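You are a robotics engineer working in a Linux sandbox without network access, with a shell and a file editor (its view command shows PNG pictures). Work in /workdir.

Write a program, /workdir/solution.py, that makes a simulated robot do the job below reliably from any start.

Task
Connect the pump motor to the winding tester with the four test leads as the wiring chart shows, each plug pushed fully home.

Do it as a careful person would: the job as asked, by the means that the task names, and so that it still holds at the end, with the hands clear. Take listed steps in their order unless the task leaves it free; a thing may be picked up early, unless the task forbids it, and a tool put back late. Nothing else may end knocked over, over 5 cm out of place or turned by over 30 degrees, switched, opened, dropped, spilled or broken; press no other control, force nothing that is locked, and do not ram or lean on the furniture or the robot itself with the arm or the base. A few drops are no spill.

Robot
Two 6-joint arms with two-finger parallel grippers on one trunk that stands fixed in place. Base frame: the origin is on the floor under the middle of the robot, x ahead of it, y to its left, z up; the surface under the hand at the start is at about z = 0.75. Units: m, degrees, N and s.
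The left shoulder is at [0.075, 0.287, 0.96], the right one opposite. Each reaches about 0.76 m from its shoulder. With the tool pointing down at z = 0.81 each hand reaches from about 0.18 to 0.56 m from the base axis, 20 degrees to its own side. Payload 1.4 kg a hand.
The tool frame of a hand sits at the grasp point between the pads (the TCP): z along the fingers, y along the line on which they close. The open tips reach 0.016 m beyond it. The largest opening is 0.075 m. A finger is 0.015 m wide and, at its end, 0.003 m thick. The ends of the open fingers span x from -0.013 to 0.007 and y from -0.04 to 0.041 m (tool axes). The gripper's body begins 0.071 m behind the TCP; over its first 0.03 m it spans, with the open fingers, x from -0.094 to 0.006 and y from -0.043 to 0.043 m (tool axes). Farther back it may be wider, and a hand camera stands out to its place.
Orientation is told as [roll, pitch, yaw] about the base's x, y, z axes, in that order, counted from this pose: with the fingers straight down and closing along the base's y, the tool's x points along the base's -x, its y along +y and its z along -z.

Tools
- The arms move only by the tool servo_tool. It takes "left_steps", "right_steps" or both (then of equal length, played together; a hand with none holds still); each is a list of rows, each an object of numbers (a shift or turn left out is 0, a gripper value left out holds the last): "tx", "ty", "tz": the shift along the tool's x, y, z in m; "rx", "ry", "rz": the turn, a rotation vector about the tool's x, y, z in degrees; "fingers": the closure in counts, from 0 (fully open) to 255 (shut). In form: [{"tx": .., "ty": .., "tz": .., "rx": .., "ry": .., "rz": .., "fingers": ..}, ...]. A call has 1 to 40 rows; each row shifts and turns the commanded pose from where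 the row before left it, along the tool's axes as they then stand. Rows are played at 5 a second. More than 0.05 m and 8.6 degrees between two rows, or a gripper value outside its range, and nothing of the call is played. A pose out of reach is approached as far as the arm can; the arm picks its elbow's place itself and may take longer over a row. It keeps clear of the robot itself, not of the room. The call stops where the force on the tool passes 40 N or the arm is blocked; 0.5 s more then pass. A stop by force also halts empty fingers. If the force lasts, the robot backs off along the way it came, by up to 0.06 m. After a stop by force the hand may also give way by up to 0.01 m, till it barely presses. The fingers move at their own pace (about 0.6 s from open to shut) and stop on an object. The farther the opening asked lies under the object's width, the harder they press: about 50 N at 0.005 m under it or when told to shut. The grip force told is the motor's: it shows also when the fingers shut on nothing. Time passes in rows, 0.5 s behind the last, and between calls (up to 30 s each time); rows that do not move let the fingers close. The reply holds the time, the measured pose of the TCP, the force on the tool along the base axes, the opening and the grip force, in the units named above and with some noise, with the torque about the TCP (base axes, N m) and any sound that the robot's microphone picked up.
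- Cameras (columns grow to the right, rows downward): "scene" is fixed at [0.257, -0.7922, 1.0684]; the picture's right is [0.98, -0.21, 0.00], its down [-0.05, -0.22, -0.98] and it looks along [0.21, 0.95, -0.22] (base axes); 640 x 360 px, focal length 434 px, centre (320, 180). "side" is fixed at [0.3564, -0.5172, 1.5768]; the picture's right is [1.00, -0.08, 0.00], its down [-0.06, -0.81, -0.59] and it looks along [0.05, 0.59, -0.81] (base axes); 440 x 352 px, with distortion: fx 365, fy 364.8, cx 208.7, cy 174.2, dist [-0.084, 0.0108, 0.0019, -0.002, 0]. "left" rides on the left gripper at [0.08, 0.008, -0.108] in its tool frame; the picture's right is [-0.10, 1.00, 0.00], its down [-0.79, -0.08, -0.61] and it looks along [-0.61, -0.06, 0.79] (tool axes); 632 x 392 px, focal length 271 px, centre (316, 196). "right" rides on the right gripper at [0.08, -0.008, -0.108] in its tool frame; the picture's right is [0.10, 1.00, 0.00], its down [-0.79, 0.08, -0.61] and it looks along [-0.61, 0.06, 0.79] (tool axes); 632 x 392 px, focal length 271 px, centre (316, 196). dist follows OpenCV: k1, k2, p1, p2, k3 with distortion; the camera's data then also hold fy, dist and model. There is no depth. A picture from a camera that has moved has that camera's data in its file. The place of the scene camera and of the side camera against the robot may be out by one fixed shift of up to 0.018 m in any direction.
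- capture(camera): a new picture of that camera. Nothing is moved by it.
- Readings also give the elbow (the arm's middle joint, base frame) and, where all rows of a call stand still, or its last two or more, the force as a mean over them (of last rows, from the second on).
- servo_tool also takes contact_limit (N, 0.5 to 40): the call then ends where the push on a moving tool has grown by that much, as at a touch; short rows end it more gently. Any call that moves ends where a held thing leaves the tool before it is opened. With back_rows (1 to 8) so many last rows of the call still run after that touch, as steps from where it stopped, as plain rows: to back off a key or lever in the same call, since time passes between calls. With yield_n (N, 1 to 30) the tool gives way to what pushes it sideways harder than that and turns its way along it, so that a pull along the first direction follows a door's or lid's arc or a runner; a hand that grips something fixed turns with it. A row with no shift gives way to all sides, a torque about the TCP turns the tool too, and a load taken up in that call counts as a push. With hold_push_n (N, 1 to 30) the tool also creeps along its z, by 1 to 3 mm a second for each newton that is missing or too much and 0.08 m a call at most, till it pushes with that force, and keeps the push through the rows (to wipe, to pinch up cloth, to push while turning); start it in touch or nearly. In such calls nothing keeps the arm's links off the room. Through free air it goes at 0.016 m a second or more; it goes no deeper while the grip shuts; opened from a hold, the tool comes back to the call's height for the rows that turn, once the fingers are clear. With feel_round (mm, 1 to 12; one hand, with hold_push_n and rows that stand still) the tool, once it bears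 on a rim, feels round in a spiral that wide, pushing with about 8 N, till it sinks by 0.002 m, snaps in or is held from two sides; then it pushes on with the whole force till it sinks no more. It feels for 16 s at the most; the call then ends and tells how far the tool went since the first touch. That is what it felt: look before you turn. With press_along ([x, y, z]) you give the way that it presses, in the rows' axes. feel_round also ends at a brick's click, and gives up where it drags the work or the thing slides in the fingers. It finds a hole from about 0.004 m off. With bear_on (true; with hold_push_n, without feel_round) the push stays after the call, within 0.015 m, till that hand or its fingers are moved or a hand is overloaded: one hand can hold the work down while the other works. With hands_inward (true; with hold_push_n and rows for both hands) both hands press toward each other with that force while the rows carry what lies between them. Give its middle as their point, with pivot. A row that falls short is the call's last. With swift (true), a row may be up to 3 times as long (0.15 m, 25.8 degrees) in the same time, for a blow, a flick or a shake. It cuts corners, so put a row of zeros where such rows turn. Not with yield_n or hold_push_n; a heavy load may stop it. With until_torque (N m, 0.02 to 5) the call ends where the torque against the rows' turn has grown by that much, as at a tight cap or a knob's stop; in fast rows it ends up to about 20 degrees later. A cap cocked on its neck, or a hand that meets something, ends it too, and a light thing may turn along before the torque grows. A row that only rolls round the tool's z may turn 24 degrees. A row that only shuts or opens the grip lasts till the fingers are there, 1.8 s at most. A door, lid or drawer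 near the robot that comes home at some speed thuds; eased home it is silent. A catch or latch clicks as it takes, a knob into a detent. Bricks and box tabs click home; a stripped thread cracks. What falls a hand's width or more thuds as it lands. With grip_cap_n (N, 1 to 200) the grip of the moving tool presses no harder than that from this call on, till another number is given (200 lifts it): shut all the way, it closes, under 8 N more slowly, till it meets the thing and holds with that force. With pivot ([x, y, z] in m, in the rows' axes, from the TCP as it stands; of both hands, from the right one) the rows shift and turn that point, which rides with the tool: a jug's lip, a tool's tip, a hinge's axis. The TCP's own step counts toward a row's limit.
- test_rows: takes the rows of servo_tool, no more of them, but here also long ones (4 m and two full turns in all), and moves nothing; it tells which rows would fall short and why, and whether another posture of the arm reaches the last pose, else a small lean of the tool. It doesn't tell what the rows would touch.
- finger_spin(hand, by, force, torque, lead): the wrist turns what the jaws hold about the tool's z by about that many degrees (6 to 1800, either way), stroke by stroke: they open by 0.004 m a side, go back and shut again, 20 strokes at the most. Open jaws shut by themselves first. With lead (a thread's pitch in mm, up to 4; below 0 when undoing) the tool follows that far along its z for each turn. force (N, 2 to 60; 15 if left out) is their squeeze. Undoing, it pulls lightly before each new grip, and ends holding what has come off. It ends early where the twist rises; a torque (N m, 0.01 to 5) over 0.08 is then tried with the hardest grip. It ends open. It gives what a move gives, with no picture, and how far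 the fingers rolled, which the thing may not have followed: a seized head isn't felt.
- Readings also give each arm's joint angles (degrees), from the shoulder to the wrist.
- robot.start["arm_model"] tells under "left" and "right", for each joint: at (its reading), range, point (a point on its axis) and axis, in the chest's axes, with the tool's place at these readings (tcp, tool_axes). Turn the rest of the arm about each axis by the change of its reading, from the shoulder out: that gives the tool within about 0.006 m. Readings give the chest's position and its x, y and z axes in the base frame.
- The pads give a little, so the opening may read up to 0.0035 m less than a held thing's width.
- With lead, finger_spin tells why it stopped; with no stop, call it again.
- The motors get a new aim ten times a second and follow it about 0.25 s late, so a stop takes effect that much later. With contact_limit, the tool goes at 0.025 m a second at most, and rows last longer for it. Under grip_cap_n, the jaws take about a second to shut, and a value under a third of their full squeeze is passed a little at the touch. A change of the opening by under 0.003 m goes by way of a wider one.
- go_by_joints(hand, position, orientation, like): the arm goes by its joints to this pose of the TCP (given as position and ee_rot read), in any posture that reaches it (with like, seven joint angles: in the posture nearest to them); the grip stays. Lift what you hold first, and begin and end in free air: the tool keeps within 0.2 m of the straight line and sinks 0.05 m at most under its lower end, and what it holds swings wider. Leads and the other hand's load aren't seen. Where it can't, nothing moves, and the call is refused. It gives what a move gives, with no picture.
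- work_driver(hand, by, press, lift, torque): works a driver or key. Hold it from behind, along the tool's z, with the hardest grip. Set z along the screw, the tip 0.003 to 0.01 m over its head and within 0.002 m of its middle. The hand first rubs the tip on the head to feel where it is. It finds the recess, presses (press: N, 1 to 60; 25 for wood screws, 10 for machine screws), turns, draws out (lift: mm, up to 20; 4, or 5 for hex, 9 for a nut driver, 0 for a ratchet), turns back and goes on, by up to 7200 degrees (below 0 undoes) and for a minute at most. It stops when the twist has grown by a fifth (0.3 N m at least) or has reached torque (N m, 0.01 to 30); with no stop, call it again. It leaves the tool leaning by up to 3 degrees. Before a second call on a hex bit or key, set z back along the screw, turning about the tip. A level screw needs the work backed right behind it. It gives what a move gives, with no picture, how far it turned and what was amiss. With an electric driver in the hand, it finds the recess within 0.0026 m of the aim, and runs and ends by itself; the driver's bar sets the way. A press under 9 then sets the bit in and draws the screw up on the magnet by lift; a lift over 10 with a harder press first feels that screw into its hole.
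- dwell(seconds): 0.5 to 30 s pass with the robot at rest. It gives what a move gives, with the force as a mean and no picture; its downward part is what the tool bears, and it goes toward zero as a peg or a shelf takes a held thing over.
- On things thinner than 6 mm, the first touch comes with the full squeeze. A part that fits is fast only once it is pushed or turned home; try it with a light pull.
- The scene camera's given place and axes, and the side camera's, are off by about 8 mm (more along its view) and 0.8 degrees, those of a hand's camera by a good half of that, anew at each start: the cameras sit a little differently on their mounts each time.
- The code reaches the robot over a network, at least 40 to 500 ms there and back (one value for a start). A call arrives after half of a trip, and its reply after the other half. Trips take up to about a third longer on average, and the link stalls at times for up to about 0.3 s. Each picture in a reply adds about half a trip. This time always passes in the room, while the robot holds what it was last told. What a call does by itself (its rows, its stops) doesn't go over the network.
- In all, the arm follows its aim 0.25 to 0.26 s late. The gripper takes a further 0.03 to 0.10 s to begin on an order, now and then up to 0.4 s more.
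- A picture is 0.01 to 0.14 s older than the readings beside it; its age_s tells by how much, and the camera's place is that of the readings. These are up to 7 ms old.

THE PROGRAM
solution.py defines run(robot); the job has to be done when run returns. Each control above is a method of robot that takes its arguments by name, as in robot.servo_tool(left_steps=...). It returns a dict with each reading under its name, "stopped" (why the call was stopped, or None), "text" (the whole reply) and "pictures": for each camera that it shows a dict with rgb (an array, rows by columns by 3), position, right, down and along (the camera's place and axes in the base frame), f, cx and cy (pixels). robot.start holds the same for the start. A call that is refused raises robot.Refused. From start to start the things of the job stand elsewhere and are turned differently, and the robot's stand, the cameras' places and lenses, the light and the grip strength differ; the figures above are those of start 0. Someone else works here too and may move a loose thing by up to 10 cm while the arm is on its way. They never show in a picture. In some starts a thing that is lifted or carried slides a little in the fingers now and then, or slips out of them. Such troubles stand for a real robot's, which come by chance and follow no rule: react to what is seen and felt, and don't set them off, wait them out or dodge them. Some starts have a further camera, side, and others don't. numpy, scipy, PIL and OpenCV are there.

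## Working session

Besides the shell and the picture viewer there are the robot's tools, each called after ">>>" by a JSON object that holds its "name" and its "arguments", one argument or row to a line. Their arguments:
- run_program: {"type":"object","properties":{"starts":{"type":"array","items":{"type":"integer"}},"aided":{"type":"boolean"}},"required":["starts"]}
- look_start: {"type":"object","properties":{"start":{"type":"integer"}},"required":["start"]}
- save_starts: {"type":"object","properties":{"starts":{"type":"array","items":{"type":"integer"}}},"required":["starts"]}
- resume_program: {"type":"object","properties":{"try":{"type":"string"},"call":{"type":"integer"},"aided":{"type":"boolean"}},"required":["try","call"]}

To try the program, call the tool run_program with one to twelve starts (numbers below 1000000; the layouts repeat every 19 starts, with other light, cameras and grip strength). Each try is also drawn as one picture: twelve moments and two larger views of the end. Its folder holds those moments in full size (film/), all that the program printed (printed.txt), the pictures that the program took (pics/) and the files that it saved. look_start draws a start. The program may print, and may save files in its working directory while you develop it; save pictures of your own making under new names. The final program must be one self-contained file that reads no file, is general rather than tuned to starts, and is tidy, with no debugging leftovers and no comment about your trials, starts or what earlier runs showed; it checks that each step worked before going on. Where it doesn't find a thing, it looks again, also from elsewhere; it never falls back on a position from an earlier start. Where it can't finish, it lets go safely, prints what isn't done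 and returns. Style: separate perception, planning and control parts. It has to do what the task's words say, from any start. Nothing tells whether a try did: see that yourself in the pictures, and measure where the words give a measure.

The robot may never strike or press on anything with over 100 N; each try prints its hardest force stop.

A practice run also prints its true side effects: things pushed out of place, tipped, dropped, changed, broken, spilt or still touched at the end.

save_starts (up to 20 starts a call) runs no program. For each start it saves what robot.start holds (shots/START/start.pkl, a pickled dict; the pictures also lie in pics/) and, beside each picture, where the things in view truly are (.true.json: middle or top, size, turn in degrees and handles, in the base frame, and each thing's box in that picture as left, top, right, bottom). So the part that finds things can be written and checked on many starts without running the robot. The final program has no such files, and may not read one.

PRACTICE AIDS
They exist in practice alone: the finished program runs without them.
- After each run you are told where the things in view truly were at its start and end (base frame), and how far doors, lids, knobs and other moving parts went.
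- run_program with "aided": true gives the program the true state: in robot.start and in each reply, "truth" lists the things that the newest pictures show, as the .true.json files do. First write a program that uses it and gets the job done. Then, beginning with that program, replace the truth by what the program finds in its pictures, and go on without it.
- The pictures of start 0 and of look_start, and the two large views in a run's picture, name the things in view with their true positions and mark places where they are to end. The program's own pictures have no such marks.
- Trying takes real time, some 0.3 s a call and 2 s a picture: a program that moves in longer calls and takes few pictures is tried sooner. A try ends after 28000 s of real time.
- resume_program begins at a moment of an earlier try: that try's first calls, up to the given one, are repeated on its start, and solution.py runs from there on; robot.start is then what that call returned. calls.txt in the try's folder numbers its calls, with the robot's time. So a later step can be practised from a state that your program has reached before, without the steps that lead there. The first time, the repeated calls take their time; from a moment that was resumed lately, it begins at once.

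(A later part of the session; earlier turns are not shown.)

View /workdir/viz/a.png

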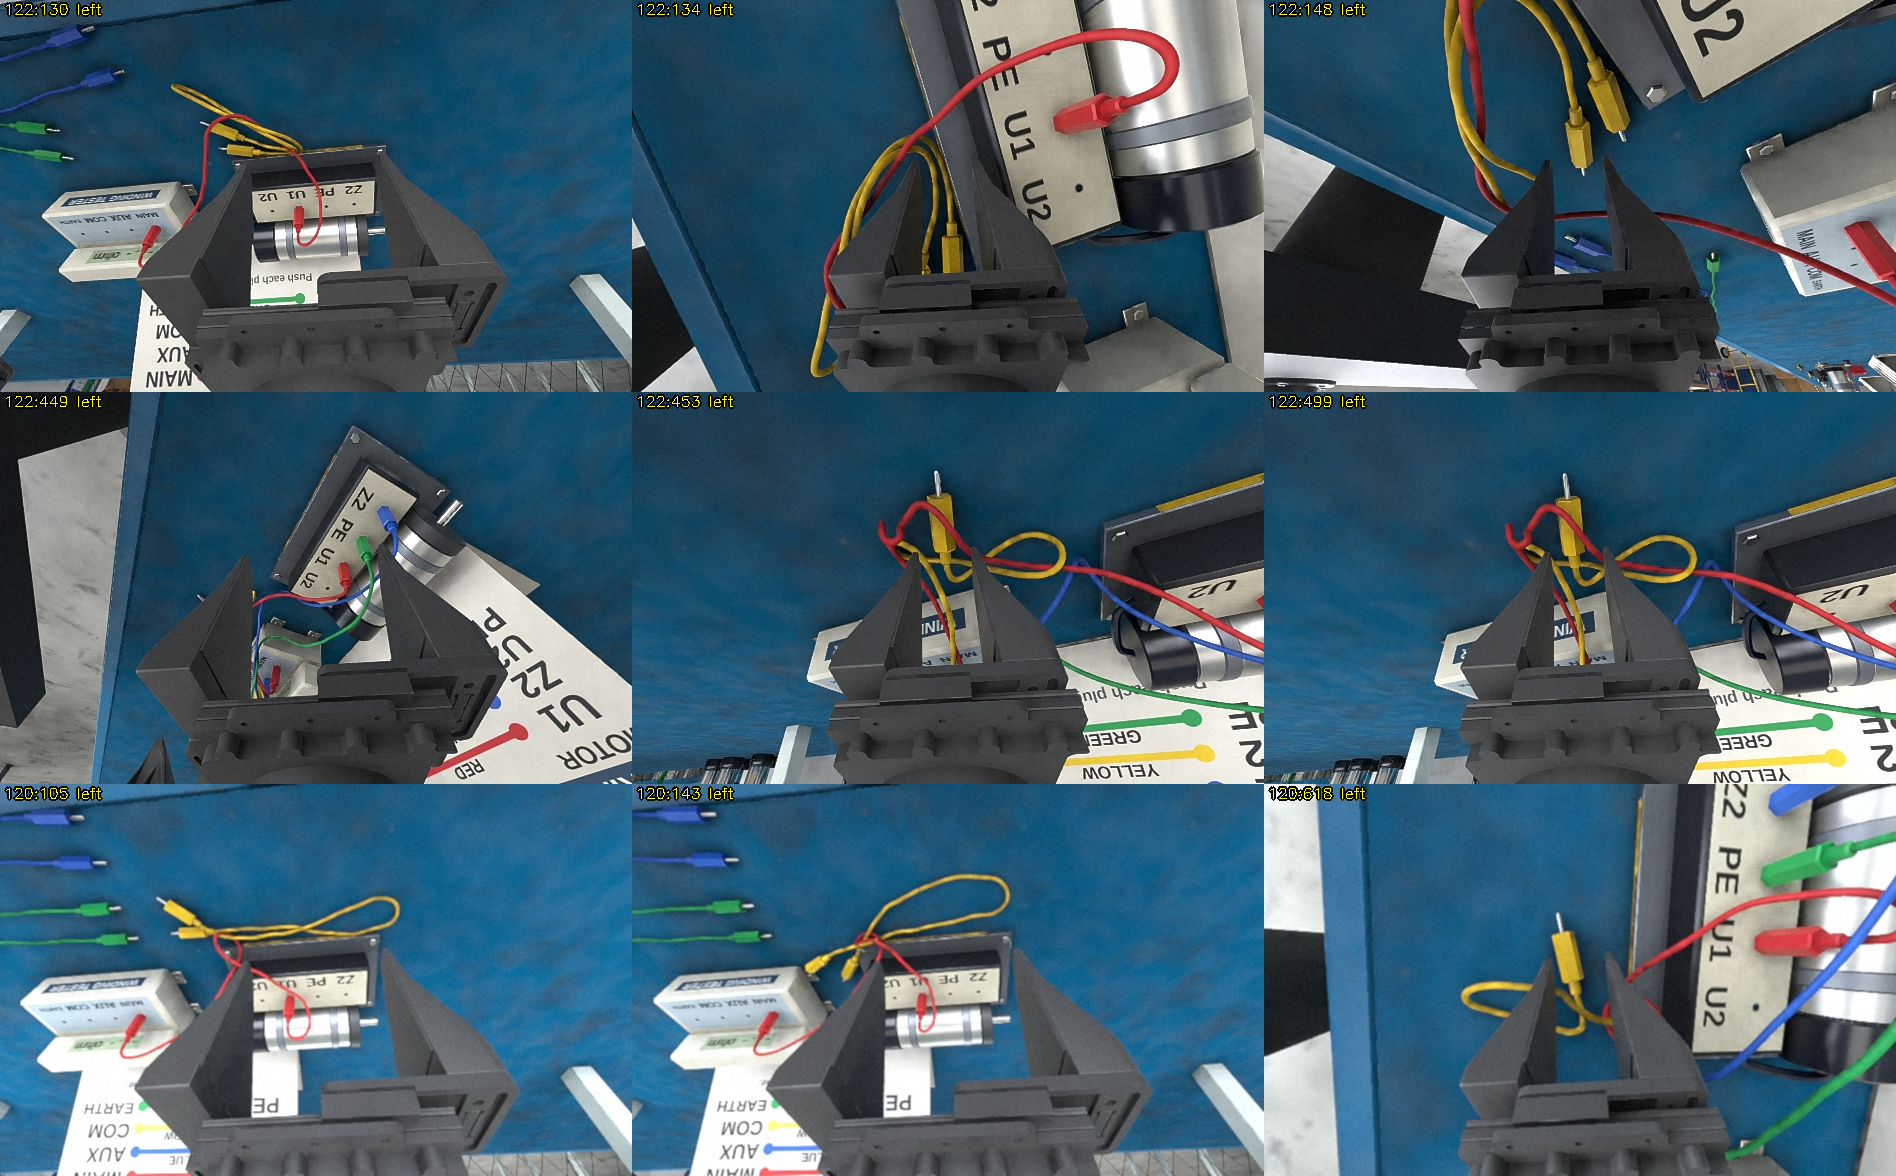

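```bash
cd /workdir && wc -l parts/*.py && cat parts/job.py
```

```text
  168 parts/arms.py
   77 parts/calib.py
   65 parts/debug.py
   47 parts/facts.py
  174 parts/geo.py
   27 parts/harness.py
   15 parts/ink.py
  424 parts/job.py
  142 parts/panel.py
   99 parts/picture.py
  326 parts/plan.py
  161 parts/plugs.py
 1725 total


# ======================================================================================
# The job
# ======================================================================================

# A plug in a hand, with its pose in the tool's frame as it was gripped and as it was last seen.
Hold = namedtuple("Hold", "hand end gripped pose")


class Job:
    """Finds the devices and the leads, and puts the plugs in one by one."""

    # Poses of the left hand (camera's side, tilt, x, y, z); the right hand takes their mirror images.
    REST = (180, 0, 0.29, 0.34, 1.0)
    SURVEY = [(180, -8, 0.42, 0.14, 1.0), (125, 0, 0.43, 0.14, 0.94), (235, 0, 0.40, 0.16, 0.95),
              (180, -35, 0.46, 0.15, 0.93), (180, -55, 0.47, 0.16, 0.91)]
    WIDER_SURVEY = [(180, -8, 0.40, 0.28, 1.0), (150, -15, 0.36, 0.2, 1.0), (210, -15, 0.36, 0.2, 1.0)]
    LOOKOUTS = [(180, -4, 0.32, 0.13, 0.97), (180, 0, 0.33, 0.32, 0.97), (125, 0, 0.42, 0.16, 0.96),
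                (250, 10, 0.42, 0.2, 0.98), (180, -8, 0.41, 0.14, 1.0)]

    LIGHT_PUSH, HARD_PUSHES = 11, (17, 23, 28)

    def __init__(self, robot):
        self.arms = Arms(robot)
        self.calibration, self.room = self.arms.calibration, self.arms.room
        self.panels = {name: Panel(name) for name in SOCKETS}
        self.layout = self.hold = None
        self.drift = {}
        self.home = set()
        self.tried = []
        self.reseats = Counter()

    # ---- Looking

    def look_with_both(self, pose):
        self.arms.travel({hand: mirrored(hand, *pose) for hand in HANDS}, gap=FULL_GAP)
        return {hand: self.arms.look(hand) for hand in HANDS}

    def sight_plate(self, hand, picture, name):
        """Looks for a plate in a picture and measures it for the calibration."""
        panel = self.panels[name]
        if name in self.calibration.places:
            guess, score = panel.search(picture, self.calibration.device(name), (0.04, 0.04), range(-8, 9, 4))
        else:
            guess = frame(np.eye(3), [0.55, 0.0, TABLE + PLATE_HEIGHT[name]])
            guess, score = panel.search(picture, guess, (0.12, 0.42), range(-24, 25, 4))
        found = panel.align(picture, guess) if score > 0.42 else None
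        trace("plate", hand, name, score, found and found[2])
        if found and found[2] > 0.86:
            self.calibration.add_plate(hand, self.arms.joints(hand), name, *found[:2])

    def survey(self):
        """Finds both devices and calibrates the arms on them."""
        pictures = []
        for pose in self.SURVEY + self.WIDER_SURVEY:
            if pose in self.WIDER_SURVEY and len(self.calibration.places) == len(SOCKETS):
                break
            pictures.append(self.look_with_both(pose))
            for hand, name in itertools.product(HANDS, SOCKETS):
                self.sight_plate(hand, pictures[-1][hand], name)
            self.calibration.fit()
        pictures.append(self.look_with_both(self.LOOKOUTS[0]))
        for hand in HANDS:
            tips = find_fingertips([pair[hand] for pair in pictures], self.calibration.mounts[hand])
            if tips:
                self.calibration.add_tips(hand, *tips)
        self.calibration.fit()
        trace("survey", self.calibration.places, self.calibration.arms, list(self.calibration.tips))
        return len(self.calibration.places) == len(SOCKETS)

    def true_tool(self, hand):
        """The tool's pose, with the drift from the calibration that the last sight of a plate has shown."""
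        return self.drift.get(hand, np.eye(4)) @ self.arms.tool(hand)

    def anchored_look(self, hand, device):
        """A picture whose camera is placed by the plate in it, if the plate can be made out."""
        picture = self.arms.look(hand)
        calibrated, plate = picture.pose, self.calibration.device(device)
        picture.pose = self.drift.get(hand, np.eye(4)) @ calibrated
        found = self.panels[device].align(picture, plate)
        if found and found[2] > 0.8:
            in_camera, information, _ = found
            if hand not in self.drift:
                self.calibration.add_plate(hand, self.arms.joints(hand), device, in_camera, information)
            picture.anchor(plate, in_camera, information)
            self.drift[hand] = picture.pose @ inverse(calibrated)
        trace("anchor", hand, device, found and found[2], 1000 * untwist(inverse(plate) @ self.drift.get(hand, np.eye(4)) @ plate))
        return picture

    def read_table(self, pictures):
        """The loose plugs and the cables that these pictures show."""
        plugs = {colour: [] for colour in WIRING}
        for colour, own in plugs.items():
            found = [f for picture in pictures for f in find_plugs(picture, colour, (0.18, -0.5), (0.62, 0.5))]
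            for plug, score in sorted(found, key=lambda f: -f[1]):
                middle = plug_middle(plug)
                free = all(box_distance(middle, *box) > 0.003 for box in self.room.boxes(None))
                if free and score > 0.9 and all(np.linalg.norm(middle - plug_middle(known)) > 0.014 for known in own):
                    own.append(plug)
                    trace("loose", colour, plug[:3, 3], azimuth(plug[:3, 2]), score)
        cables = {colour: np.vstack([find_cables(picture, colour, own) for picture in pictures])
                  for colour, own in plugs.items()}
        return Layout(plugs, cables)

    def next_step(self):
        """Looks over the table, from more places if need be, until there is a plug to work on."""
        pictures = []
        for pose in self.LOOKOUTS:
            pictures += self.look_with_both(pose).values()
            self.layout = self.read_table(pictures)
            for end in sorted(self.open_ends(), key=lambda end: sum(step.end == end for step in self.tried) // 3):
                step = plan_step(self.room, self.layout, end, self.tried)
                if step:
                    trace("STEP", step.cost, step.end, step.hand, step.plug[:3, 3], azimuth(step.plug[:3, 2]), step.grasp, step.spot is not None and (step.spot[:3, 3], azimuth(step.spot[:3, 2])))
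                    return step
        return None

    def open_ends(self):
        return [end for end in ENDS if end not in self.room.plugged]

    def find_again(self, hand, colour, plug):
        place = plug_middle(plug)
        found = [f for f, _ in find_plugs(self.arms.look(hand), colour, place - 0.06, place + 0.06)]
        if not found:
            raise Setback("the plug is not where it was")
        return min(found, key=lambda f: np.linalg.norm(plug_middle(f) - place))

    def locate(self):
        """The held plug's pose as both hands' cameras see it against the plate, and the poorer agreement."""
        hand, (colour, device), _, pose = self.hold
        width = self.arms.held_width(hand)
        if not is_plug(width):
            raise Setback("the plug has slipped out")
        pictures = [self.anchored_look(seeing, device) for seeing in (hand, OTHER[hand])]
        plug, seen = fit_held_plug(pictures, colour, self.true_tool(hand) @ pose, width)
        trace("locate", width, "tip", 1000 * (apply(plug, PIN * Z) - self.room.socket(colour, device)), "dir", plug[:3, 2], "seen", seen.ravel(), "moved", 1000 * untwist(inverse(self.true_tool(hand) @ pose) @ plug))
        overlay(pictures, plug)
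        if seen[:, 1].max() < 0.55:
            raise Setback("the plug cannot be made out in the fingers")
        return plug, seen[seen[:, 0] > 0.1, 1].min(initial=1.0)

    def see_hold(self):
        """Takes note of how the plug sits in the fingers, which must be much as it was gripped."""
        plug, agreement = self.locate()
        pose = between_fingers(inverse(self.true_tool(self.hold.hand)) @ plug)
        slide = (inverse(self.hold.gripped) @ pose)[:3, 3]
        trace("hold", 1000 * slide, agreement)
        if agreement < 0.5 or np.abs(slide - 0.001 * Y).max() > 0.0055:
            raise Setback("the plug has slid in the fingers")
        self.hold = self.hold._replace(pose=frame(self.hold.gripped[:3, :3], pose[:3, 3]))

    def pin_tip(self):
        """Where the held plug's pin ends, from the mouth of its socket."""
        return apply(self.locate()[0], PIN * Z) - self.room.socket(*self.hold.end)

    def plug_height(self, picture, end):
        """How far a plug stands out of its socket: infinite if it is not there, None if the view is blocked."""
        socket = self.room.socket(*end)
        plug, [(visible, agreement)] = fit_plug([picture], end[0], standing_plug(socket, 0.0), STANDING)
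        trace("seat", end, 1000 * (plug[:3, 3] - socket), plug[:3, 2], visible, agreement)
        overlay([picture], plug)
        if visible < 0.5:
            return None
        return abs(plug[2, 3] - socket[2]) if agreement > 0.75 else np.inf

    # ---- Handling

    def pick(self, step):
        """Grips a lying plug and lifts it."""
        arms, hand, plug = self.arms, step.hand, step.plug
        arms.travel({OTHER[hand]: mirrored(OTHER[hand], *self.REST)})
        arms.travel({hand: shifted(grasp_pose(plug, *step.grasp)[0], 0.035 * Z)}, gap=PICK_GAP)
        plug = self.find_again(hand, step.end[0], plug)
        trace("hover", 1000 * (plug - step.plug)[:3, 3], angle_between(plug[:3, 2], step.plug[:3, 2]))
        if np.linalg.norm(plug_middle(plug) - plug_middle(step.plug)) > 0.014 or \
                angle_between(plug[:3, 2], step.plug[:3, 2]) > 15:
            raise Setback("the plug has been moved")
        tool, in_hand = grasp_pose(plug, *step.grasp)
        arms.settle(hand, shifted(tool, 0.018 * Z), 0.0012)
        height = arms.lower(hand, tool, 0.0065)
        trace("touch", 1000 * (arms.tool(hand) - tool)[:3, 3])
        if height > 0.008:
            raise Setback("a finger came down on something")
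        arms.grip(hand, 0.0)
        if not is_plug(arms.held_width(hand)):
            arms.grip(hand, PICK_GAP)
            raise Setback("the grip is not on the plug")
        self.hold = Hold(hand, step.end, in_hand, in_hand)
        if not arms.nudge(hand, 0.045 * Z) or not is_plug(arms.held_width(hand)):
            raise Setback("the plug did not come up")

    def lay_down(self, spot=None):
        """Lays the held plug on the table, in this place if the hand can reach it."""
        arms, (hand, end, gripped, _) = self.arms, self.hold
        costs, spots = plan_spots(self.room, self.layout, end, arms.tool(hand) @ gripped)
        if spot is not None:
            costs, spots = np.r_[0.0, costs], np.concatenate([[spot], spots])
        index = best(costs + laying_costs(self.room, hand, gripped, spots))
        if index is None:
            raise Setback("there is no place to lay the plug")
        tool = spots[index] @ inverse(gripped)
        arms.travel({hand: shifted(tool, 0.03 * Z)}, carrying=True)
        height = arms.lower(hand, tool, 0.002)
        trace("laid", height)
        arms.grip(hand, PICK_GAP)
        self.hold = None
        arms.nudge(hand, 0.05 * Z)

    def heading_for(self, hand, in_hand, end):
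        cost, toward = plan_insertion(self.room, hand, in_hand, end)
        if not np.isfinite(cost):
            raise Setback("the plug sits badly in the fingers")
        return toward

    def come_near(self, hand, in_hand, end, **options):
        """Brings a hand in front of a socket and the other one to watch it; returns the fingers' heading."""
        arms, watcher, socket = self.arms, OTHER[hand], self.room.socket(*end)
        toward = self.heading_for(hand, in_hand, end)
        home = upright(in_hand, socket, toward)
        arms.travel({hand: standoff(home)}, **options)
        view = plan_view(self.room, watcher, socket, toward + 110 * SIDE[watcher],
                         (self.calibration.joints(hand, shifted(home, PIN * Z))[0], HELD_GAP))
        if view is not None:
            arms.travel({watcher: view}, gap=SHUT_GAP)
        self.drift = {}
        return toward

    def push(self, rot, force):
        """Pushes the held plug down; tells whether it has snapped home."""
        arms, hand = self.arms, self.hold.hand
        snaps, start = arms.snaps, arms.tool(hand)
        arms.push(hand, frame(rot, arms.tool(hand)[:3, 3] - 0.003 * Z), self.hold.pose[:3, 3], force)
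        trace("pushed", force, arms.snaps > snaps, 1000 * (arms.tool(hand) - start)[:3, 3], np.degrees(Rotation.from_matrix(arms.tool(hand)[:3, :3] @ rot.T).as_rotvec()), arms.reading.get(hand + "_mean force"))
        return arms.snaps > snaps

    def ease(self, tool):
        self.arms.push(self.hold.hand, tool, self.hold.pose[:3, 3], 0.0)
        trace("eased", 1000 * (self.arms.tool(self.hold.hand) - tool)[:3, 3], self.arms.reading.get(self.hold.hand + "_mean force"))

    def try_hole(self, mouth):
        """Dips the pin to the tool's pose `mouth` and leans on it; returns where its tip has got to."""
        hand, drift = self.hold.hand, dict(self.drift)
        self.arms.line(hand, shifted(mouth, -0.005 * Z), 0.004, bearing=True)
        trace("dipped", 1000 * (self.arms.tool(hand) - mouth)[:3, 3])
        if self.push(mouth[:3, :3], self.LIGHT_PUSH):
            return -PIN * Z
        self.drift[hand] = shifted(drift.get(hand, np.eye(4)), Arms.FLEX * self.LIGHT_PUSH)
        tip = self.pin_tip()
        self.drift = drift
        return tip

    def push_home(self, mouth):
        """Pushes the plug, whose pin is in its hole, harder until it snaps in, and eases off.
        Tells whether it has snapped."""
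        snaps = self.arms.snaps
        for force in self.HARD_PUSHES:
            if self.push(mouth[:3, :3], force) or self.arms.reading["stopped"]:
                break
        self.ease(shifted(mouth, -(PIN if self.arms.snaps > snaps else 0.7 * PIN) * Z))
        return self.arms.snaps > snaps

    def plug_in(self, toward):
        """Tries the pin where its hole is likeliest until it goes in. Tells whether it has snapped home."""
        arms, (hand, end, _, _) = self.arms, self.hold
        socket, search = self.room.socket(*end), HoleSearch()

        def over(height):
            tool = upright(self.hold.pose, socket + np.r_[search.aim(), PIN + height], toward)
            return inverse(self.drift.get(hand, np.eye(4))) @ tool

        arms.settle(hand, over(0.022))
        self.see_hold()
        toward = self.heading_for(hand, self.hold.pose, end)
        for _ in range(9):
            arms.settle(hand, over(0.006))
            self.see_hold()
            arms.settle(hand, over(0.003), 0.0004)
            astray = (arms.tool(hand) - over(0.0))[:3, 3]
            trace("ready", 1000 * search.aim(), 1000 * astray)
            mouth, snaps = shifted(arms.tool(hand), -astray[2] * Z), arms.snaps
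            tip = self.try_hole(mouth)
            if arms.snaps > snaps:
                self.ease(shifted(mouth, -PIN * Z))
                return True
            if tip[2] < -0.002 and np.linalg.norm(tip[:2]) < 0.0035:
                trace("CAUGHT", 1000 * tip)
                if self.push_home(mouth):
                    return True
                tip = self.pin_tip()
                if tip[2] < -0.6 * PIN and np.linalg.norm(tip[:2]) < 0.0035:
                    return False
            trace("MISSED", 1000 * tip)
            self.ease(shifted(mouth, 0.003 * Z))
            search.missed(search.aim() + astray[:2])
        raise Setback("the pin does not find its hole")

    def let_go(self):
        """Opens the fingers around a plug that stands in its socket and draws them back."""
        arms, (hand, end, _, _) = self.arms, self.hold
        self.room.plugged.add(end)
        debug_locate(self)
        arms.grip(hand, FREE_GAP)
        self.hold = None
        back = -unit(arms.tool(hand)[:3, 2] * [1, 1, 0])
        arms.nudge(hand, 0.035 * back + 0.004 * Z)
        arms.nudge(hand, 0.04 * back + 0.04 * Z)
        height = self.plug_height(self.anchored_look(OTHER[hand], end[1]), end)
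        self.calibration.fit()
        return height

    def insert(self):
        """Puts the held plug in its socket."""
        arms, (hand, end, gripped, _) = self.arms, self.hold
        toward = self.come_near(hand, gripped, end, carrying=True)
        try:
            snapped = self.plug_in(toward)
        except Setback:
            if not is_plug(arms.gap(hand)):
                self.room.plugged.add(end)
                arms.grip(hand, FREE_GAP)
                self.hold = None
            arms.nudge(hand, 0.02 * Z)
            arms.nudge(hand, 0.01 * Z - 0.05 * heading(toward))
            raise
        self.let_go()
        if not snapped:
            raise Setback("the plug has not snapped home")
        self.home.add(end)
        trace("HOME", end)

    def reseat(self, end):
        """Grips a plug that stands in its socket anew and pushes it home."""
        arms, socket = self.arms, self.room.socket(*end)
        hand = min(HANDS, key=lambda hand: plan_insertion(self.room, hand, USUAL_HOLD, end)[0])
        toward = self.come_near(hand, USUAL_HOLD, end, gap=PICK_GAP)
        pictures = [self.anchored_look(seeing, end[1]) for seeing in (hand, OTHER[hand])]
        plug, seen = fit_plug(pictures, end[0], standing_plug(socket + 0.004 * Z, 0.0), STANDING)
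        trace("reseat", 1000 * (plug[:3, 3] - socket), plug[:3, 2], seen.ravel())
        overlay(pictures, plug)
        if seen[:, 1].max() < 0.7:
            self.room.plugged.remove(end)
            raise Setback("the plug is out of its socket")
        tool = inverse(self.drift.get(hand, np.eye(4))) @ upright(USUAL_HOLD, plug[:3, 3], toward)
        arms.settle(hand, shifted(tool, -0.03 * tool[:3, 2]), 0.0015)
        arms.settle(hand, tool, 0.0015)
        arms.grip(hand, 0.0)
        self.hold = Hold(hand, end, USUAL_HOLD, USUAL_HOLD)
        mouth = shifted(arms.tool(hand), (socket[2] + PIN - plug[2, 3]) * Z)
        snapped = is_plug(arms.held_width(hand)) and (self.push(tool[:3, :3], self.LIGHT_PUSH) | self.push_home(mouth))
        height = self.let_go()
        if not snapped and (height is None or height > 0.0015):
            raise Setback("the plug is not home")
        self.home.add(end)
        trace("HOME", end)

    def withdraw(self):
        """Lays down what a hand still holds, and lifts a hand that is low."""
        arms = self.arms
        if self.hold:
            hand = self.hold.hand
            arms.travel({OTHER[hand]: mirrored(OTHER[hand], *self.REST)})
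            if arms.held_width(hand) > 0.002:
                self.lay_down()
            self.hold = None
        for hand in sorted(HANDS, key=lambda hand: -SIDE[hand] * arms.tool(hand)[1, 3]):
            if arms.tool(hand)[2, 3] < TABLE + 0.03:
                arms.nudge(hand, 0.05 * Z)
            arms.travel({hand: mirrored(hand, *self.REST)})

    def inspect(self):
        """Looks at all plugs that were put in, and takes back those that are not home any more."""
        for device, hand in (("motor", "left"), ("tester", "right")):
            unsure = [end for end in self.home if end[1] == device]
            for around in (180, 140, 220):
                view = unsure and plan_view(self.room, hand, self.calibration.device(device)[:3, 3], around,
                                            self.arms.state(OTHER[hand]))
                if unsure and view is not None:
                    self.arms.travel({hand: view}, gap=SHUT_GAP)
                    self.drift = {}
                    picture = self.anchored_look(hand, device)
                    heights = {end: self.plug_height(picture, end) for end in unsure}
                    unsure = [end for end, height in heights.items() if height is None or height > 0.002]
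            self.home -= set(unsure)
            self.arms.travel({hand: mirrored(hand, *self.REST)})

    def work(self):
        """Goes on until all plugs are home or nothing more can be done."""
        for _ in range(36):
            try:
                self.withdraw()
                if len(self.home) == len(ENDS):
                    self.inspect()
                    if len(self.home) == len(ENDS):
                        return
                proud = [end for end in self.room.plugged - self.home if self.reseats[end] < 3]
                if proud:
                    self.reseats[proud[0]] += 1
                    self.reseat(proud[0])
                    continue
                step = self.next_step()
                if step is None:
                    return
                self.tried.append(step)
                self.pick(step)
                if step.spot is None:
                    self.insert()
                else:
                    self.lay_down(step.spot)
            except (Setback, self.arms.robot.Refused) as setback:
                trace("SETBACK", setback)


def run(robot):
    job = Job(robot)
    try:
        if job.survey():
            job.work()
        job.withdraw()
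    except (Setback, robot.Refused) as setback:
        print("Gave up:", setback)
    for colour, device in ENDS:
        if (colour, device) not in job.home:
            print(f"Not done: the {colour} lead is not plugged home in {WIRING[colour][device]} on the {device}.")
```

```bash
cd /workdir && cat parts/plan.py
```

```text
# ======================================================================================
# Planning
# ======================================================================================

PICK_GAP, HELD_GAP, FREE_GAP, SHUT_GAP = 0.030, 0.0135, 0.024, 0.002
GRIP_BACK = 0.013
USUAL_TILT = 33.0
HOVER = 0.01

# Short spans first, so that a finished lead hardly ever hangs low over an empty socket.
ENDS = [("red", "motor"), ("red", "tester"), ("yellow", "motor"), ("yellow", "tester"),
        ("blue", "tester"), ("blue", "motor"), ("green", "tester"), ("green", "motor")]

Layout = namedtuple("Layout", "plugs cables")
Step = namedtuple("Step", "cost end hand plug grasp spot")


def best(cost):
    """The index of the least cost, or None if all are infinite."""
    return int(np.argmin(cost)) if np.isfinite(cost).any() else None


def shortfall(value, wanted, least):
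    """A cost that grows from 0 at the wanted value to 1 at the least one and is infinite below."""
    return np.where(value < least, np.inf, np.clip((wanted - value) / (wanted - least), 0, 1) ** 2)


def combinations(*values):
    return np.array(list(itertools.product(*values)), float).T


def hand_points(gap):
    """Points on a gripper, and spheres (x, y, z, radius) around its motor and camera."""
    points = []
    for z in (0.0165, 0.010, 0.0, -0.011, -0.022, -0.034, -0.05, -0.071):
        back, front, thickness = (np.interp(-z, -FINGER[:, 0], FINGER[:, i]) for i in (1, 2, 3))
        points += [[x, side * (gap / 2 + thickness), z, 0.0] for side in (-1, 1)
                   for x in np.linspace(back, front, 2 + int((front - back) / 0.025))]
    points += [[x, y, z, 0.0] for x in (-0.094, -0.043, 0.008) for y in (-0.05, 0, 0.05) for z in (-0.1, -0.071)]
    return np.array(points + [[-0.044, 0, -0.12, 0.036], [-0.044, 0, -0.165, 0.045], [0.087, 0, -0.117, 0.022],
                              [0.055, 0, -0.115, 0.012], [0.025, 0, -0.115, 0.012]])


def hand_spheres(gap):
    """Spheres that enclose a gripper; the first four are at its fingertips."""
    fingers = [[x, side * (gap / 2 + y), z, radius] for x, y, z, radius in (
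        (-0.002, 0.002, 0.005, 0.013), (-0.012, 0.003, -0.018, 0.021), (-0.015, 0.008, -0.05, 0.028),
        (-0.06, 0.008, -0.06, 0.032)) for side in (-1, 1)]
    body = [[x, y, -0.083, 0.034] for x in (-0.068, -0.02) for y in (-0.025, 0.025)]
    return np.vstack([fingers, body, hand_points(gap)[-5:]])


def box_distance(points, pose, low, high):
    beyond = np.abs(apply(inverse(pose), points) - np.add(low, high) / 2) - np.subtract(high, low) / 2
    return np.linalg.norm(np.maximum(beyond, 0), axis=-1) + np.minimum(beyond.max(-1), 0)


class Room:
    """What the arms have to keep clear of, and the poses that they can take in it."""

    def __init__(self, calibration):
        self.calibration = calibration
        self.plugged = set()

    def socket(self, colour, device):
        """Where a plug's face is once it is home."""
        index = SOCKETS[device].index(WIRING[colour][device])
        return apply(self.calibration.device(device), [0.0, SOCKET_Y[index], SEAT_HEIGHT[device]])

    def boxes(self, working_at):
        """The obstacles. The arcs of the plugged leads count too, except for a hand that works at a socket."""
        boxes = [(np.eye(4), *STAND_BOX)]
        for name in self.calibration.places:
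            boxes += [(self.calibration.device(name), *box) for box in DEVICE_BOXES[name] + [CHART_BOX]]
        sockets = np.array([self.socket(*end) for end in self.plugged if end != working_at])
        boxes += [(np.eye(4), socket - [0.008, 0.008, 0.0], socket + [0.008, 0.008, 0.05]) for socket in sockets]
        if len(sockets) and not working_at:
            boxes.append((np.eye(4), sockets.min(0) - [0.015, 0.03, 0.0], sockets.max(0) + [0.03, 0.03, 0.075]))
        return boxes

    def spheres(self, hand, q, on_hand):
        """Centres and radii for the arm and for these spheres of its hand."""
        calibration = self.calibration
        tool, joints, _ = calibration.kinematics[hand].chain(calibration.true_joints(hand, q))
        links = [joints[..., i, :] + share * (joints[..., i + 1, :] - joints[..., i, :])
                 for i in (1, 2) for share in (0.25, 0.5, 0.75, 1.0)] + [joints[..., 4, :]]
        centres = np.concatenate([apply(tool, on_hand[:, :3]), np.stack(links, -2)], -2)
        return centres + calibration.arms[hand][12:15], np.r_[on_hand[:, 3], [0.05] * 8, 0.04]

    def clearances(self, hand, q, gap, other=None, working_at=None):
        """The arm's distance from the table, from what stands on it, and from the other arm, which is
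        given by its joints and its gap."""
        centres, radii = self.spheres(hand, q, hand_points(gap))
        table = (centres[..., 2] - radii).min(-1) - TABLE
        things = np.min([(box_distance(centres, *box) - radii).min(-1) for box in self.boxes(working_at)], 0)
        if other is None:
            return table, things, np.ones_like(table)
        centres, radii = self.spheres(hand, q, hand_spheres(gap))
        others, sizes = self.spheres(OTHER[hand], other[0], hand_spheres(other[1]))
        apart = np.linalg.norm(centres[..., None, :] - others, axis=-1) - radii[:, None] - sizes
        return table, things, apart.min((-1, -2))

    def strain(self, hand, tools, gap, height=(0.0, -1.0), distance=(0.009, 0.002), other=None, working_at=None):
        """A cost for each tool pose: how near it takes the arm to its limits and to obstacles. `height` and
        `distance` are the wanted and the least clearance from the table and from what stands on it."""
        q, margin = self.calibration.joints(hand, tools)
        cost = shortfall(margin, 9.0, 2.0)
        within = np.isfinite(cost)
        if within.any():
            table, things, arm = self.clearances(hand, q[within], gap, other, working_at)
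            cost[within] += shortfall(table, *height) + shortfall(things, *distance) + shortfall(arm, 0.05, 0.025)
        return cost

    def route(self, hand, start, goal, gap, other, carrying):
        """Joint waypoints from start to goal: straight if that is clear, else by raised detours.
        What is carried stays over the table."""
        ends = np.array([start, goal])
        places = self.calibration.tool(hand, ends)[:, :3, 3]
        at_ends = np.array(self.clearances(hand, ends, gap, other)) - 0.002

        def cost(a, b):
            q = np.linspace(a, b, 3 + int(np.abs(b - a).max() / 4))
            path = self.calibration.tool(hand, q)[:, :3, 3]
            away = np.linalg.norm(path[:, None] - places, axis=-1)
            wanted = np.minimum((at_ends[:, None] + 0.25 * np.maximum(away - 0.02, 0)).min(-1), [[0.05], [0.03], [0.04]])
            lack = np.maximum(wanted - self.clearances(hand, q, gap, other), 0)
            overhang = carrying * max(min(0.33, places[:, 0].min()) - path[:, 0].min(), 0.0)
            blocked = (lack > np.maximum(0.6 * wanted, 0.002)).any()
            return np.abs(b - a).max() + 1e4 * lack.max(1).sum() + 2e3 * overhang + 1e6 * blocked

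        options = [(cost(start, goal), [goal])]
        if options[0][0] > np.abs(goal - start).max() + 20:
            back, aside, up = combinations((0, 0.06, 0.12), (0, 0.08), (0, 0.05, 0.11, 0.18))
            detours = []
            for q in (start, (start + goal) / 2, goal):
                tools = shifted(self.calibration.tool(hand, q), np.c_[-back, aside * SIDE[hand], up])
                vias, margin = self.calibration.joints(hand, tools)
                detours += [(cost(start, via), cost(via, goal), via) for via in vias[margin > 1.0]]
            options += [(out + home + 10, [via, goal]) for out, home, via in detours]
            firsts = sorted(detours, key=lambda d: d[0] + 0.05 * d[1])[:5]
            lasts = sorted(detours, key=lambda d: d[1] + 0.05 * d[0])[:5]
            options += [(a[0] + cost(a[2], b[2]) + b[1] + 20, [a[2], b[2], goal]) for a in firsts for b in lasts]
        price, waypoints = min(options, key=lambda option: option[0])
        return waypoints if price < 1e6 else None


def mirrored(hand, toward, tilt, x, y, z):
    """A pose that is told for the left hand, or its mirror image for the right one."""
    return frame(hand_rotation(toward * SIDE[hand], tilt), [x, y * SIDE[hand], z])


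def grasp_pose(plug, tilt, lean=0.0, skew=0.0):
    """The tool's pose with its open fingers on the table astride a lying plug, and the
    plug's pose in the tool's frame once they have shut."""
    toward = azimuth(plug[..., :3, 2]) + skew
    rot = hand_rotation(toward, tilt, lean)
    along = heading(toward)
    corners = PAD_END @ np.swapaxes(rot, -1, -2)
    up = -hand_rotation(toward, 0.0, lean)[..., :, 2]
    middle = plug_middle(plug)
    rise = (TABLE - corners[..., 2].min(-1) - middle[..., 2]) / up[..., 2]
    ahead = np.einsum("...ij,...j->...i", corners, along).max(-1)
    tool = frame(rot, middle + up * rise[..., None] + along * (BODY / 2 - GRIP_BACK - ahead)[..., None])
    pin = along * np.sign(np.sum(along * plug[..., :3, 2], -1, keepdims=True))
    return tool, inverse(tool) @ frame(np.stack([np.cross(up, pin), up, pin], -1), middle + pin * BODY / 2)


def hold_at(tilt):
    return grasp_pose(lying_plug([0.0, 0.0, LYING], 0.0), tilt)[1]


USUAL_HOLD = hold_at(USUAL_TILT)


def clutter(layout, but=None):
    """Places (x, y) of all that lies on the table, but for one plug."""
    on_plug = [[x, 0.0, z] for x in (-0.005, 0.005) for z in np.arange(-BODY - RELIEF, PIN, 0.003)]
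    plugs = [apply(plug, on_plug)[:, :2] for own in layout.plugs.values() for plug in own
             if but is None or np.linalg.norm(plug_middle(plug) - plug_middle(but)) > 0.01]
    return np.vstack(plugs + list(layout.cables.values()))


def crowding(plugs, places, along, across):
    """How many of the places lie within these ranges along and to either side of each lying plug."""
    offsets = places - plugs[..., None, :2, 3]
    ahead = np.sum(offsets * plugs[..., None, :2, 2], -1)
    aside = np.abs(np.sum(offsets * plugs[..., None, :2, 0], -1))
    return ((along[0] < ahead) & (ahead < along[1]) & (across[0] < aside) & (aside < across[1])).sum(-1)


def grasp_costs(room, hand, tools):
    return room.strain(hand, tools, PICK_GAP) + room.strain(hand, shifted(tools, 0.05 * Z), PICK_GAP)


def direct_grasps(room, hand, plug):
    """Grasps (tilt, lean, skew) after which the plug can be put in, with their costs."""
    tilt, lean, skew = grasps = combinations((27, 30, 33), (-10, 0, 10), (-16, -8, 0, 8, 16))
    cost = ((tilt - USUAL_TILT) / 7) ** 2 + (lean / 10) ** 2 + (skew / 14) ** 2
    cost += shortfall(37 - tilt - np.abs(lean) / 2, 2, 0) + grasp_costs(room, hand, grasp_pose(plug, *grasps)[0])
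    return cost, grasps.T


def carrying_grasps(room, hand, plug):
    """Any grasps (tilt, lean, skew) by which the plug can be moved on the table, with their costs."""
    tilt, _, skew = grasps = combinations((-30, -15, 0, 15, 30), (0,), (-15, 0, 15, 165, 180, 195))
    cost = ((tilt - 15) / 40) ** 2 + (wrap(2 * skew) / 35) ** 2
    return cost + grasp_costs(room, hand, grasp_pose(plug, *grasps)[0]), grasps.T


def upright(in_hand, face, toward):
    """The tool's pose that stands the held plug's face at this place, the fingers pointing `toward`."""
    down = in_hand[..., :3, 2]
    ahead = unit(Z - down * down[..., 2:])
    rot = turn(Z, toward) @ np.stack([ahead, np.cross(ahead, down), -down], -2)
    return frame(rot, face - np.einsum("...ij,...j->...i", rot, in_hand[..., :3, 3]))


def standoff(home):
    """The pose in front of and above a socket, from which the hand comes and to which it leaves."""
    return shifted(home, 0.045 * Z - 0.05 * unit(home[..., :3, 2] * [1, 1, 0]))


def plan_insertion(room, hand, in_hand, end):
    """The cost and the heading of the best way for this hand to put a plug in."""
    swing = np.arange(-45.0, 46.0, 5.0)
    toward = azimuth(room.calibration.device(end[1])[:3, 0]) + swing
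    home = upright(in_hand, room.socket(*end), toward)
    cost = (swing / 45) ** 2 + room.strain(hand, home, FREE_GAP, (0.03, 0.014), working_at=end)
    for tools in (shifted(home, (PIN + HOVER) * Z), standoff(home)):
        cost += room.strain(hand, tools, FREE_GAP, working_at=end)
    return cost.min(), toward[cost.argmin()]


def insertion_cost(room, hand, end):
    """The cost for this hand to put a plug in, counting in that the plug may swing a little in the fingers."""
    swung = [plan_insertion(room, hand, hold_at(USUAL_TILT + swing), end)[0] for swing in (-7, 7)]
    return plan_insertion(room, hand, USUAL_HOLD, end)[0] + min(max(swung), 8) / 2


def plan_spots(room, layout, end, plug):
    """The best places to lay a plug down so that a hand can then take it and put it in, with their costs."""
    x, y, degrees = combinations(np.arange(0.33, 0.46, 0.03), np.arange(-0.2, 0.21, 0.04), range(0, 360, 20))
    spots = lying_plug(np.c_[x, y, np.full_like(x, LYING)] + heading(degrees) * BODY / 2, degrees)
    cost = np.full(len(spots), np.inf)
    for hand in HANDS:
        taking = insertion_cost(room, hand, end)
        if np.isfinite(taking):
            ease = [room.strain(hand, grasp_pose(spots, USUAL_TILT, 0.0, skew)[0], PICK_GAP, distance=(0.03, 0.01))
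                    for skew in (-12, 12)]
            cost = np.minimum(cost, taking + 2 * np.max(ease, 0))
    colour = end[0]
    lead = np.vstack([layout.cables[colour], plug[None, :2, 3]]).mean(0)
    cost += (angle_between(spots[:, :2, 2], spots[:, :2, 3] - lead) / 90) ** 2 + shortfall(x, 0.37, 0.3)
    cost += (wrap(degrees - azimuth(plug[:3, 2])) / 120) ** 2 + 4 * np.linalg.norm(spots[:, :2, 3] - plug[:2, 3], axis=1)
    cost += np.minimum(0.3 * crowding(spots, clutter(layout, plug), (-0.06, 0.03), (-1, 0.035)), 4)
    order = np.argsort(cost)[:120]
    return cost[order], spots[order]


def laying_costs(room, hand, in_hand, spots):
    """The cost of laying down at each spot a plug that is held in each of these ways."""
    tools = spots @ inverse(in_hand)[..., None, :, :]
    return grasp_costs(room, hand, tools.reshape(-1, 4, 4)).reshape(tools.shape[:-2])


def plan_step(room, layout, end, tried):
    """The best next step toward one end of a lead: to put a loose plug in, or first to lay it elsewhere.
    What has been tried costs more. Returns None if no hand can grip a plug of this colour."""
    steps = []
    alike = Counter((step.hand, step.spot is None) for step in tried if step.end == end)
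    taking = {hand: insertion_cost(room, hand, end) for hand in HANDS}
    for plug in layout.plugs[end[0]]:
        crowded = min(0.5 * crowding(plug, clutter(layout, plug), (-0.04, -0.006), (0.009, 0.021)), 3)
        crowded += sum(step.end[0] == end[0] and np.linalg.norm((step.plug - plug)[:3, 3]) < 0.015 for step in tried)
        spot_costs, spots = plan_spots(room, layout, end, plug)
        for hand in HANDS:
            cost, grasps = direct_grasps(room, hand, plug)
            steps.append(Step(cost.min() + taking[hand] + crowded + alike[hand, True], end, hand, plug,
                              grasps[cost.argmin()], None))
            cost, grasps = carrying_grasps(room, hand, plug)
            few = np.argsort(cost)[:6]
            if np.isfinite(cost[few[0]]):
                in_hand = grasp_pose(plug, *grasps[few].T)[1]
                cost = cost[few, None] + laying_costs(room, hand, in_hand, spots) + spot_costs
                grasp, spot = np.unravel_index(cost.argmin(), cost.shape)
                steps.append(Step(3 + cost.min() + crowded + 2 * alike[hand, False], end, hand, plug,
                                  grasps[few[grasp]], spots[spot]))
    return min((step for step in steps if np.isfinite(step.cost)), key=lambda step: step.cost, default=None)


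def plan_view(room, hand, socket, around, other):
    """A pose from which this hand's camera sees a socket from about this direction, past the plugs and
    the other arm; None if there is none."""
    distance, swing, elevation, roll, beside = combinations(
        (0.17, 0.2, 0.24, 0.28), (-30, -15, 0, 15, 30), (26, 34, 42, 52), range(-180, 180, 20), (-24, 0, 24))
    back = heading(around + swing) * np.cos(np.radians(elevation))[:, None] + Z * np.sin(np.radians(elevation))[:, None]
    right = unit(np.cross(back, Z))
    rot = np.stack([right, np.cross(right, back), -back], -1) @ turn(Z, roll) @ turn(Y, beside) @ turn(X, -20.0)
    target = socket + 0.015 * Z
    tools = frame(rot, target + back * distance[:, None]) @ inverse(room.calibration.mount(hand))
    cost = 12 * distance + (swing / 30) ** 2 + ((elevation - 30) / 20) ** 2 + (beside / 60) ** 2
    cost += 2 * room.strain(hand, tools, SHUT_GAP, (0.07, 0.04), (0.04, 0.022), other)
    centres, radii = room.spheres(OTHER[hand], other[0], hand_spheres(other[1])[4:])
    plugs = [room.socket(*end) + height * Z for end in room.plugged for height in (0.006, 0.018, 0.03, 0.042)]
    for centre, radius in list(zip(centres, radii - 0.008)) + [(centre, 0.008) for centre in plugs]:
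        if np.linalg.norm((centre - socket)[:2]) > 0.01:
            clear = np.linalg.norm(np.cross(back, centre - target), axis=-1) - radius
            cost += 2 * np.clip(1 - clear / 0.012, 0, 1) * (back @ (centre - target) > 0)
    index = best(cost)
    return None if index is None else tools[index]


class HoleSearch:
    """Where a hole may be, as an offset from where it is seen, given where the pin has missed it."""

    def __init__(self):
        self.places = combinations(*[np.linspace(-0.005, 0.005, 41)] * 2).T
        self.chances = (1 + np.sum(self.places ** 2, 1) / 0.0014 ** 2) ** -2.5

    def missed(self, place):
        self.chances *= 1 - 0.85 * np.exp(-(np.linalg.norm(self.places - place, axis=1) / 0.0011) ** 4)

    def aim(self):
        return self.places[blur(self.chances.reshape(41, 41), 2.5).argmax()]
```

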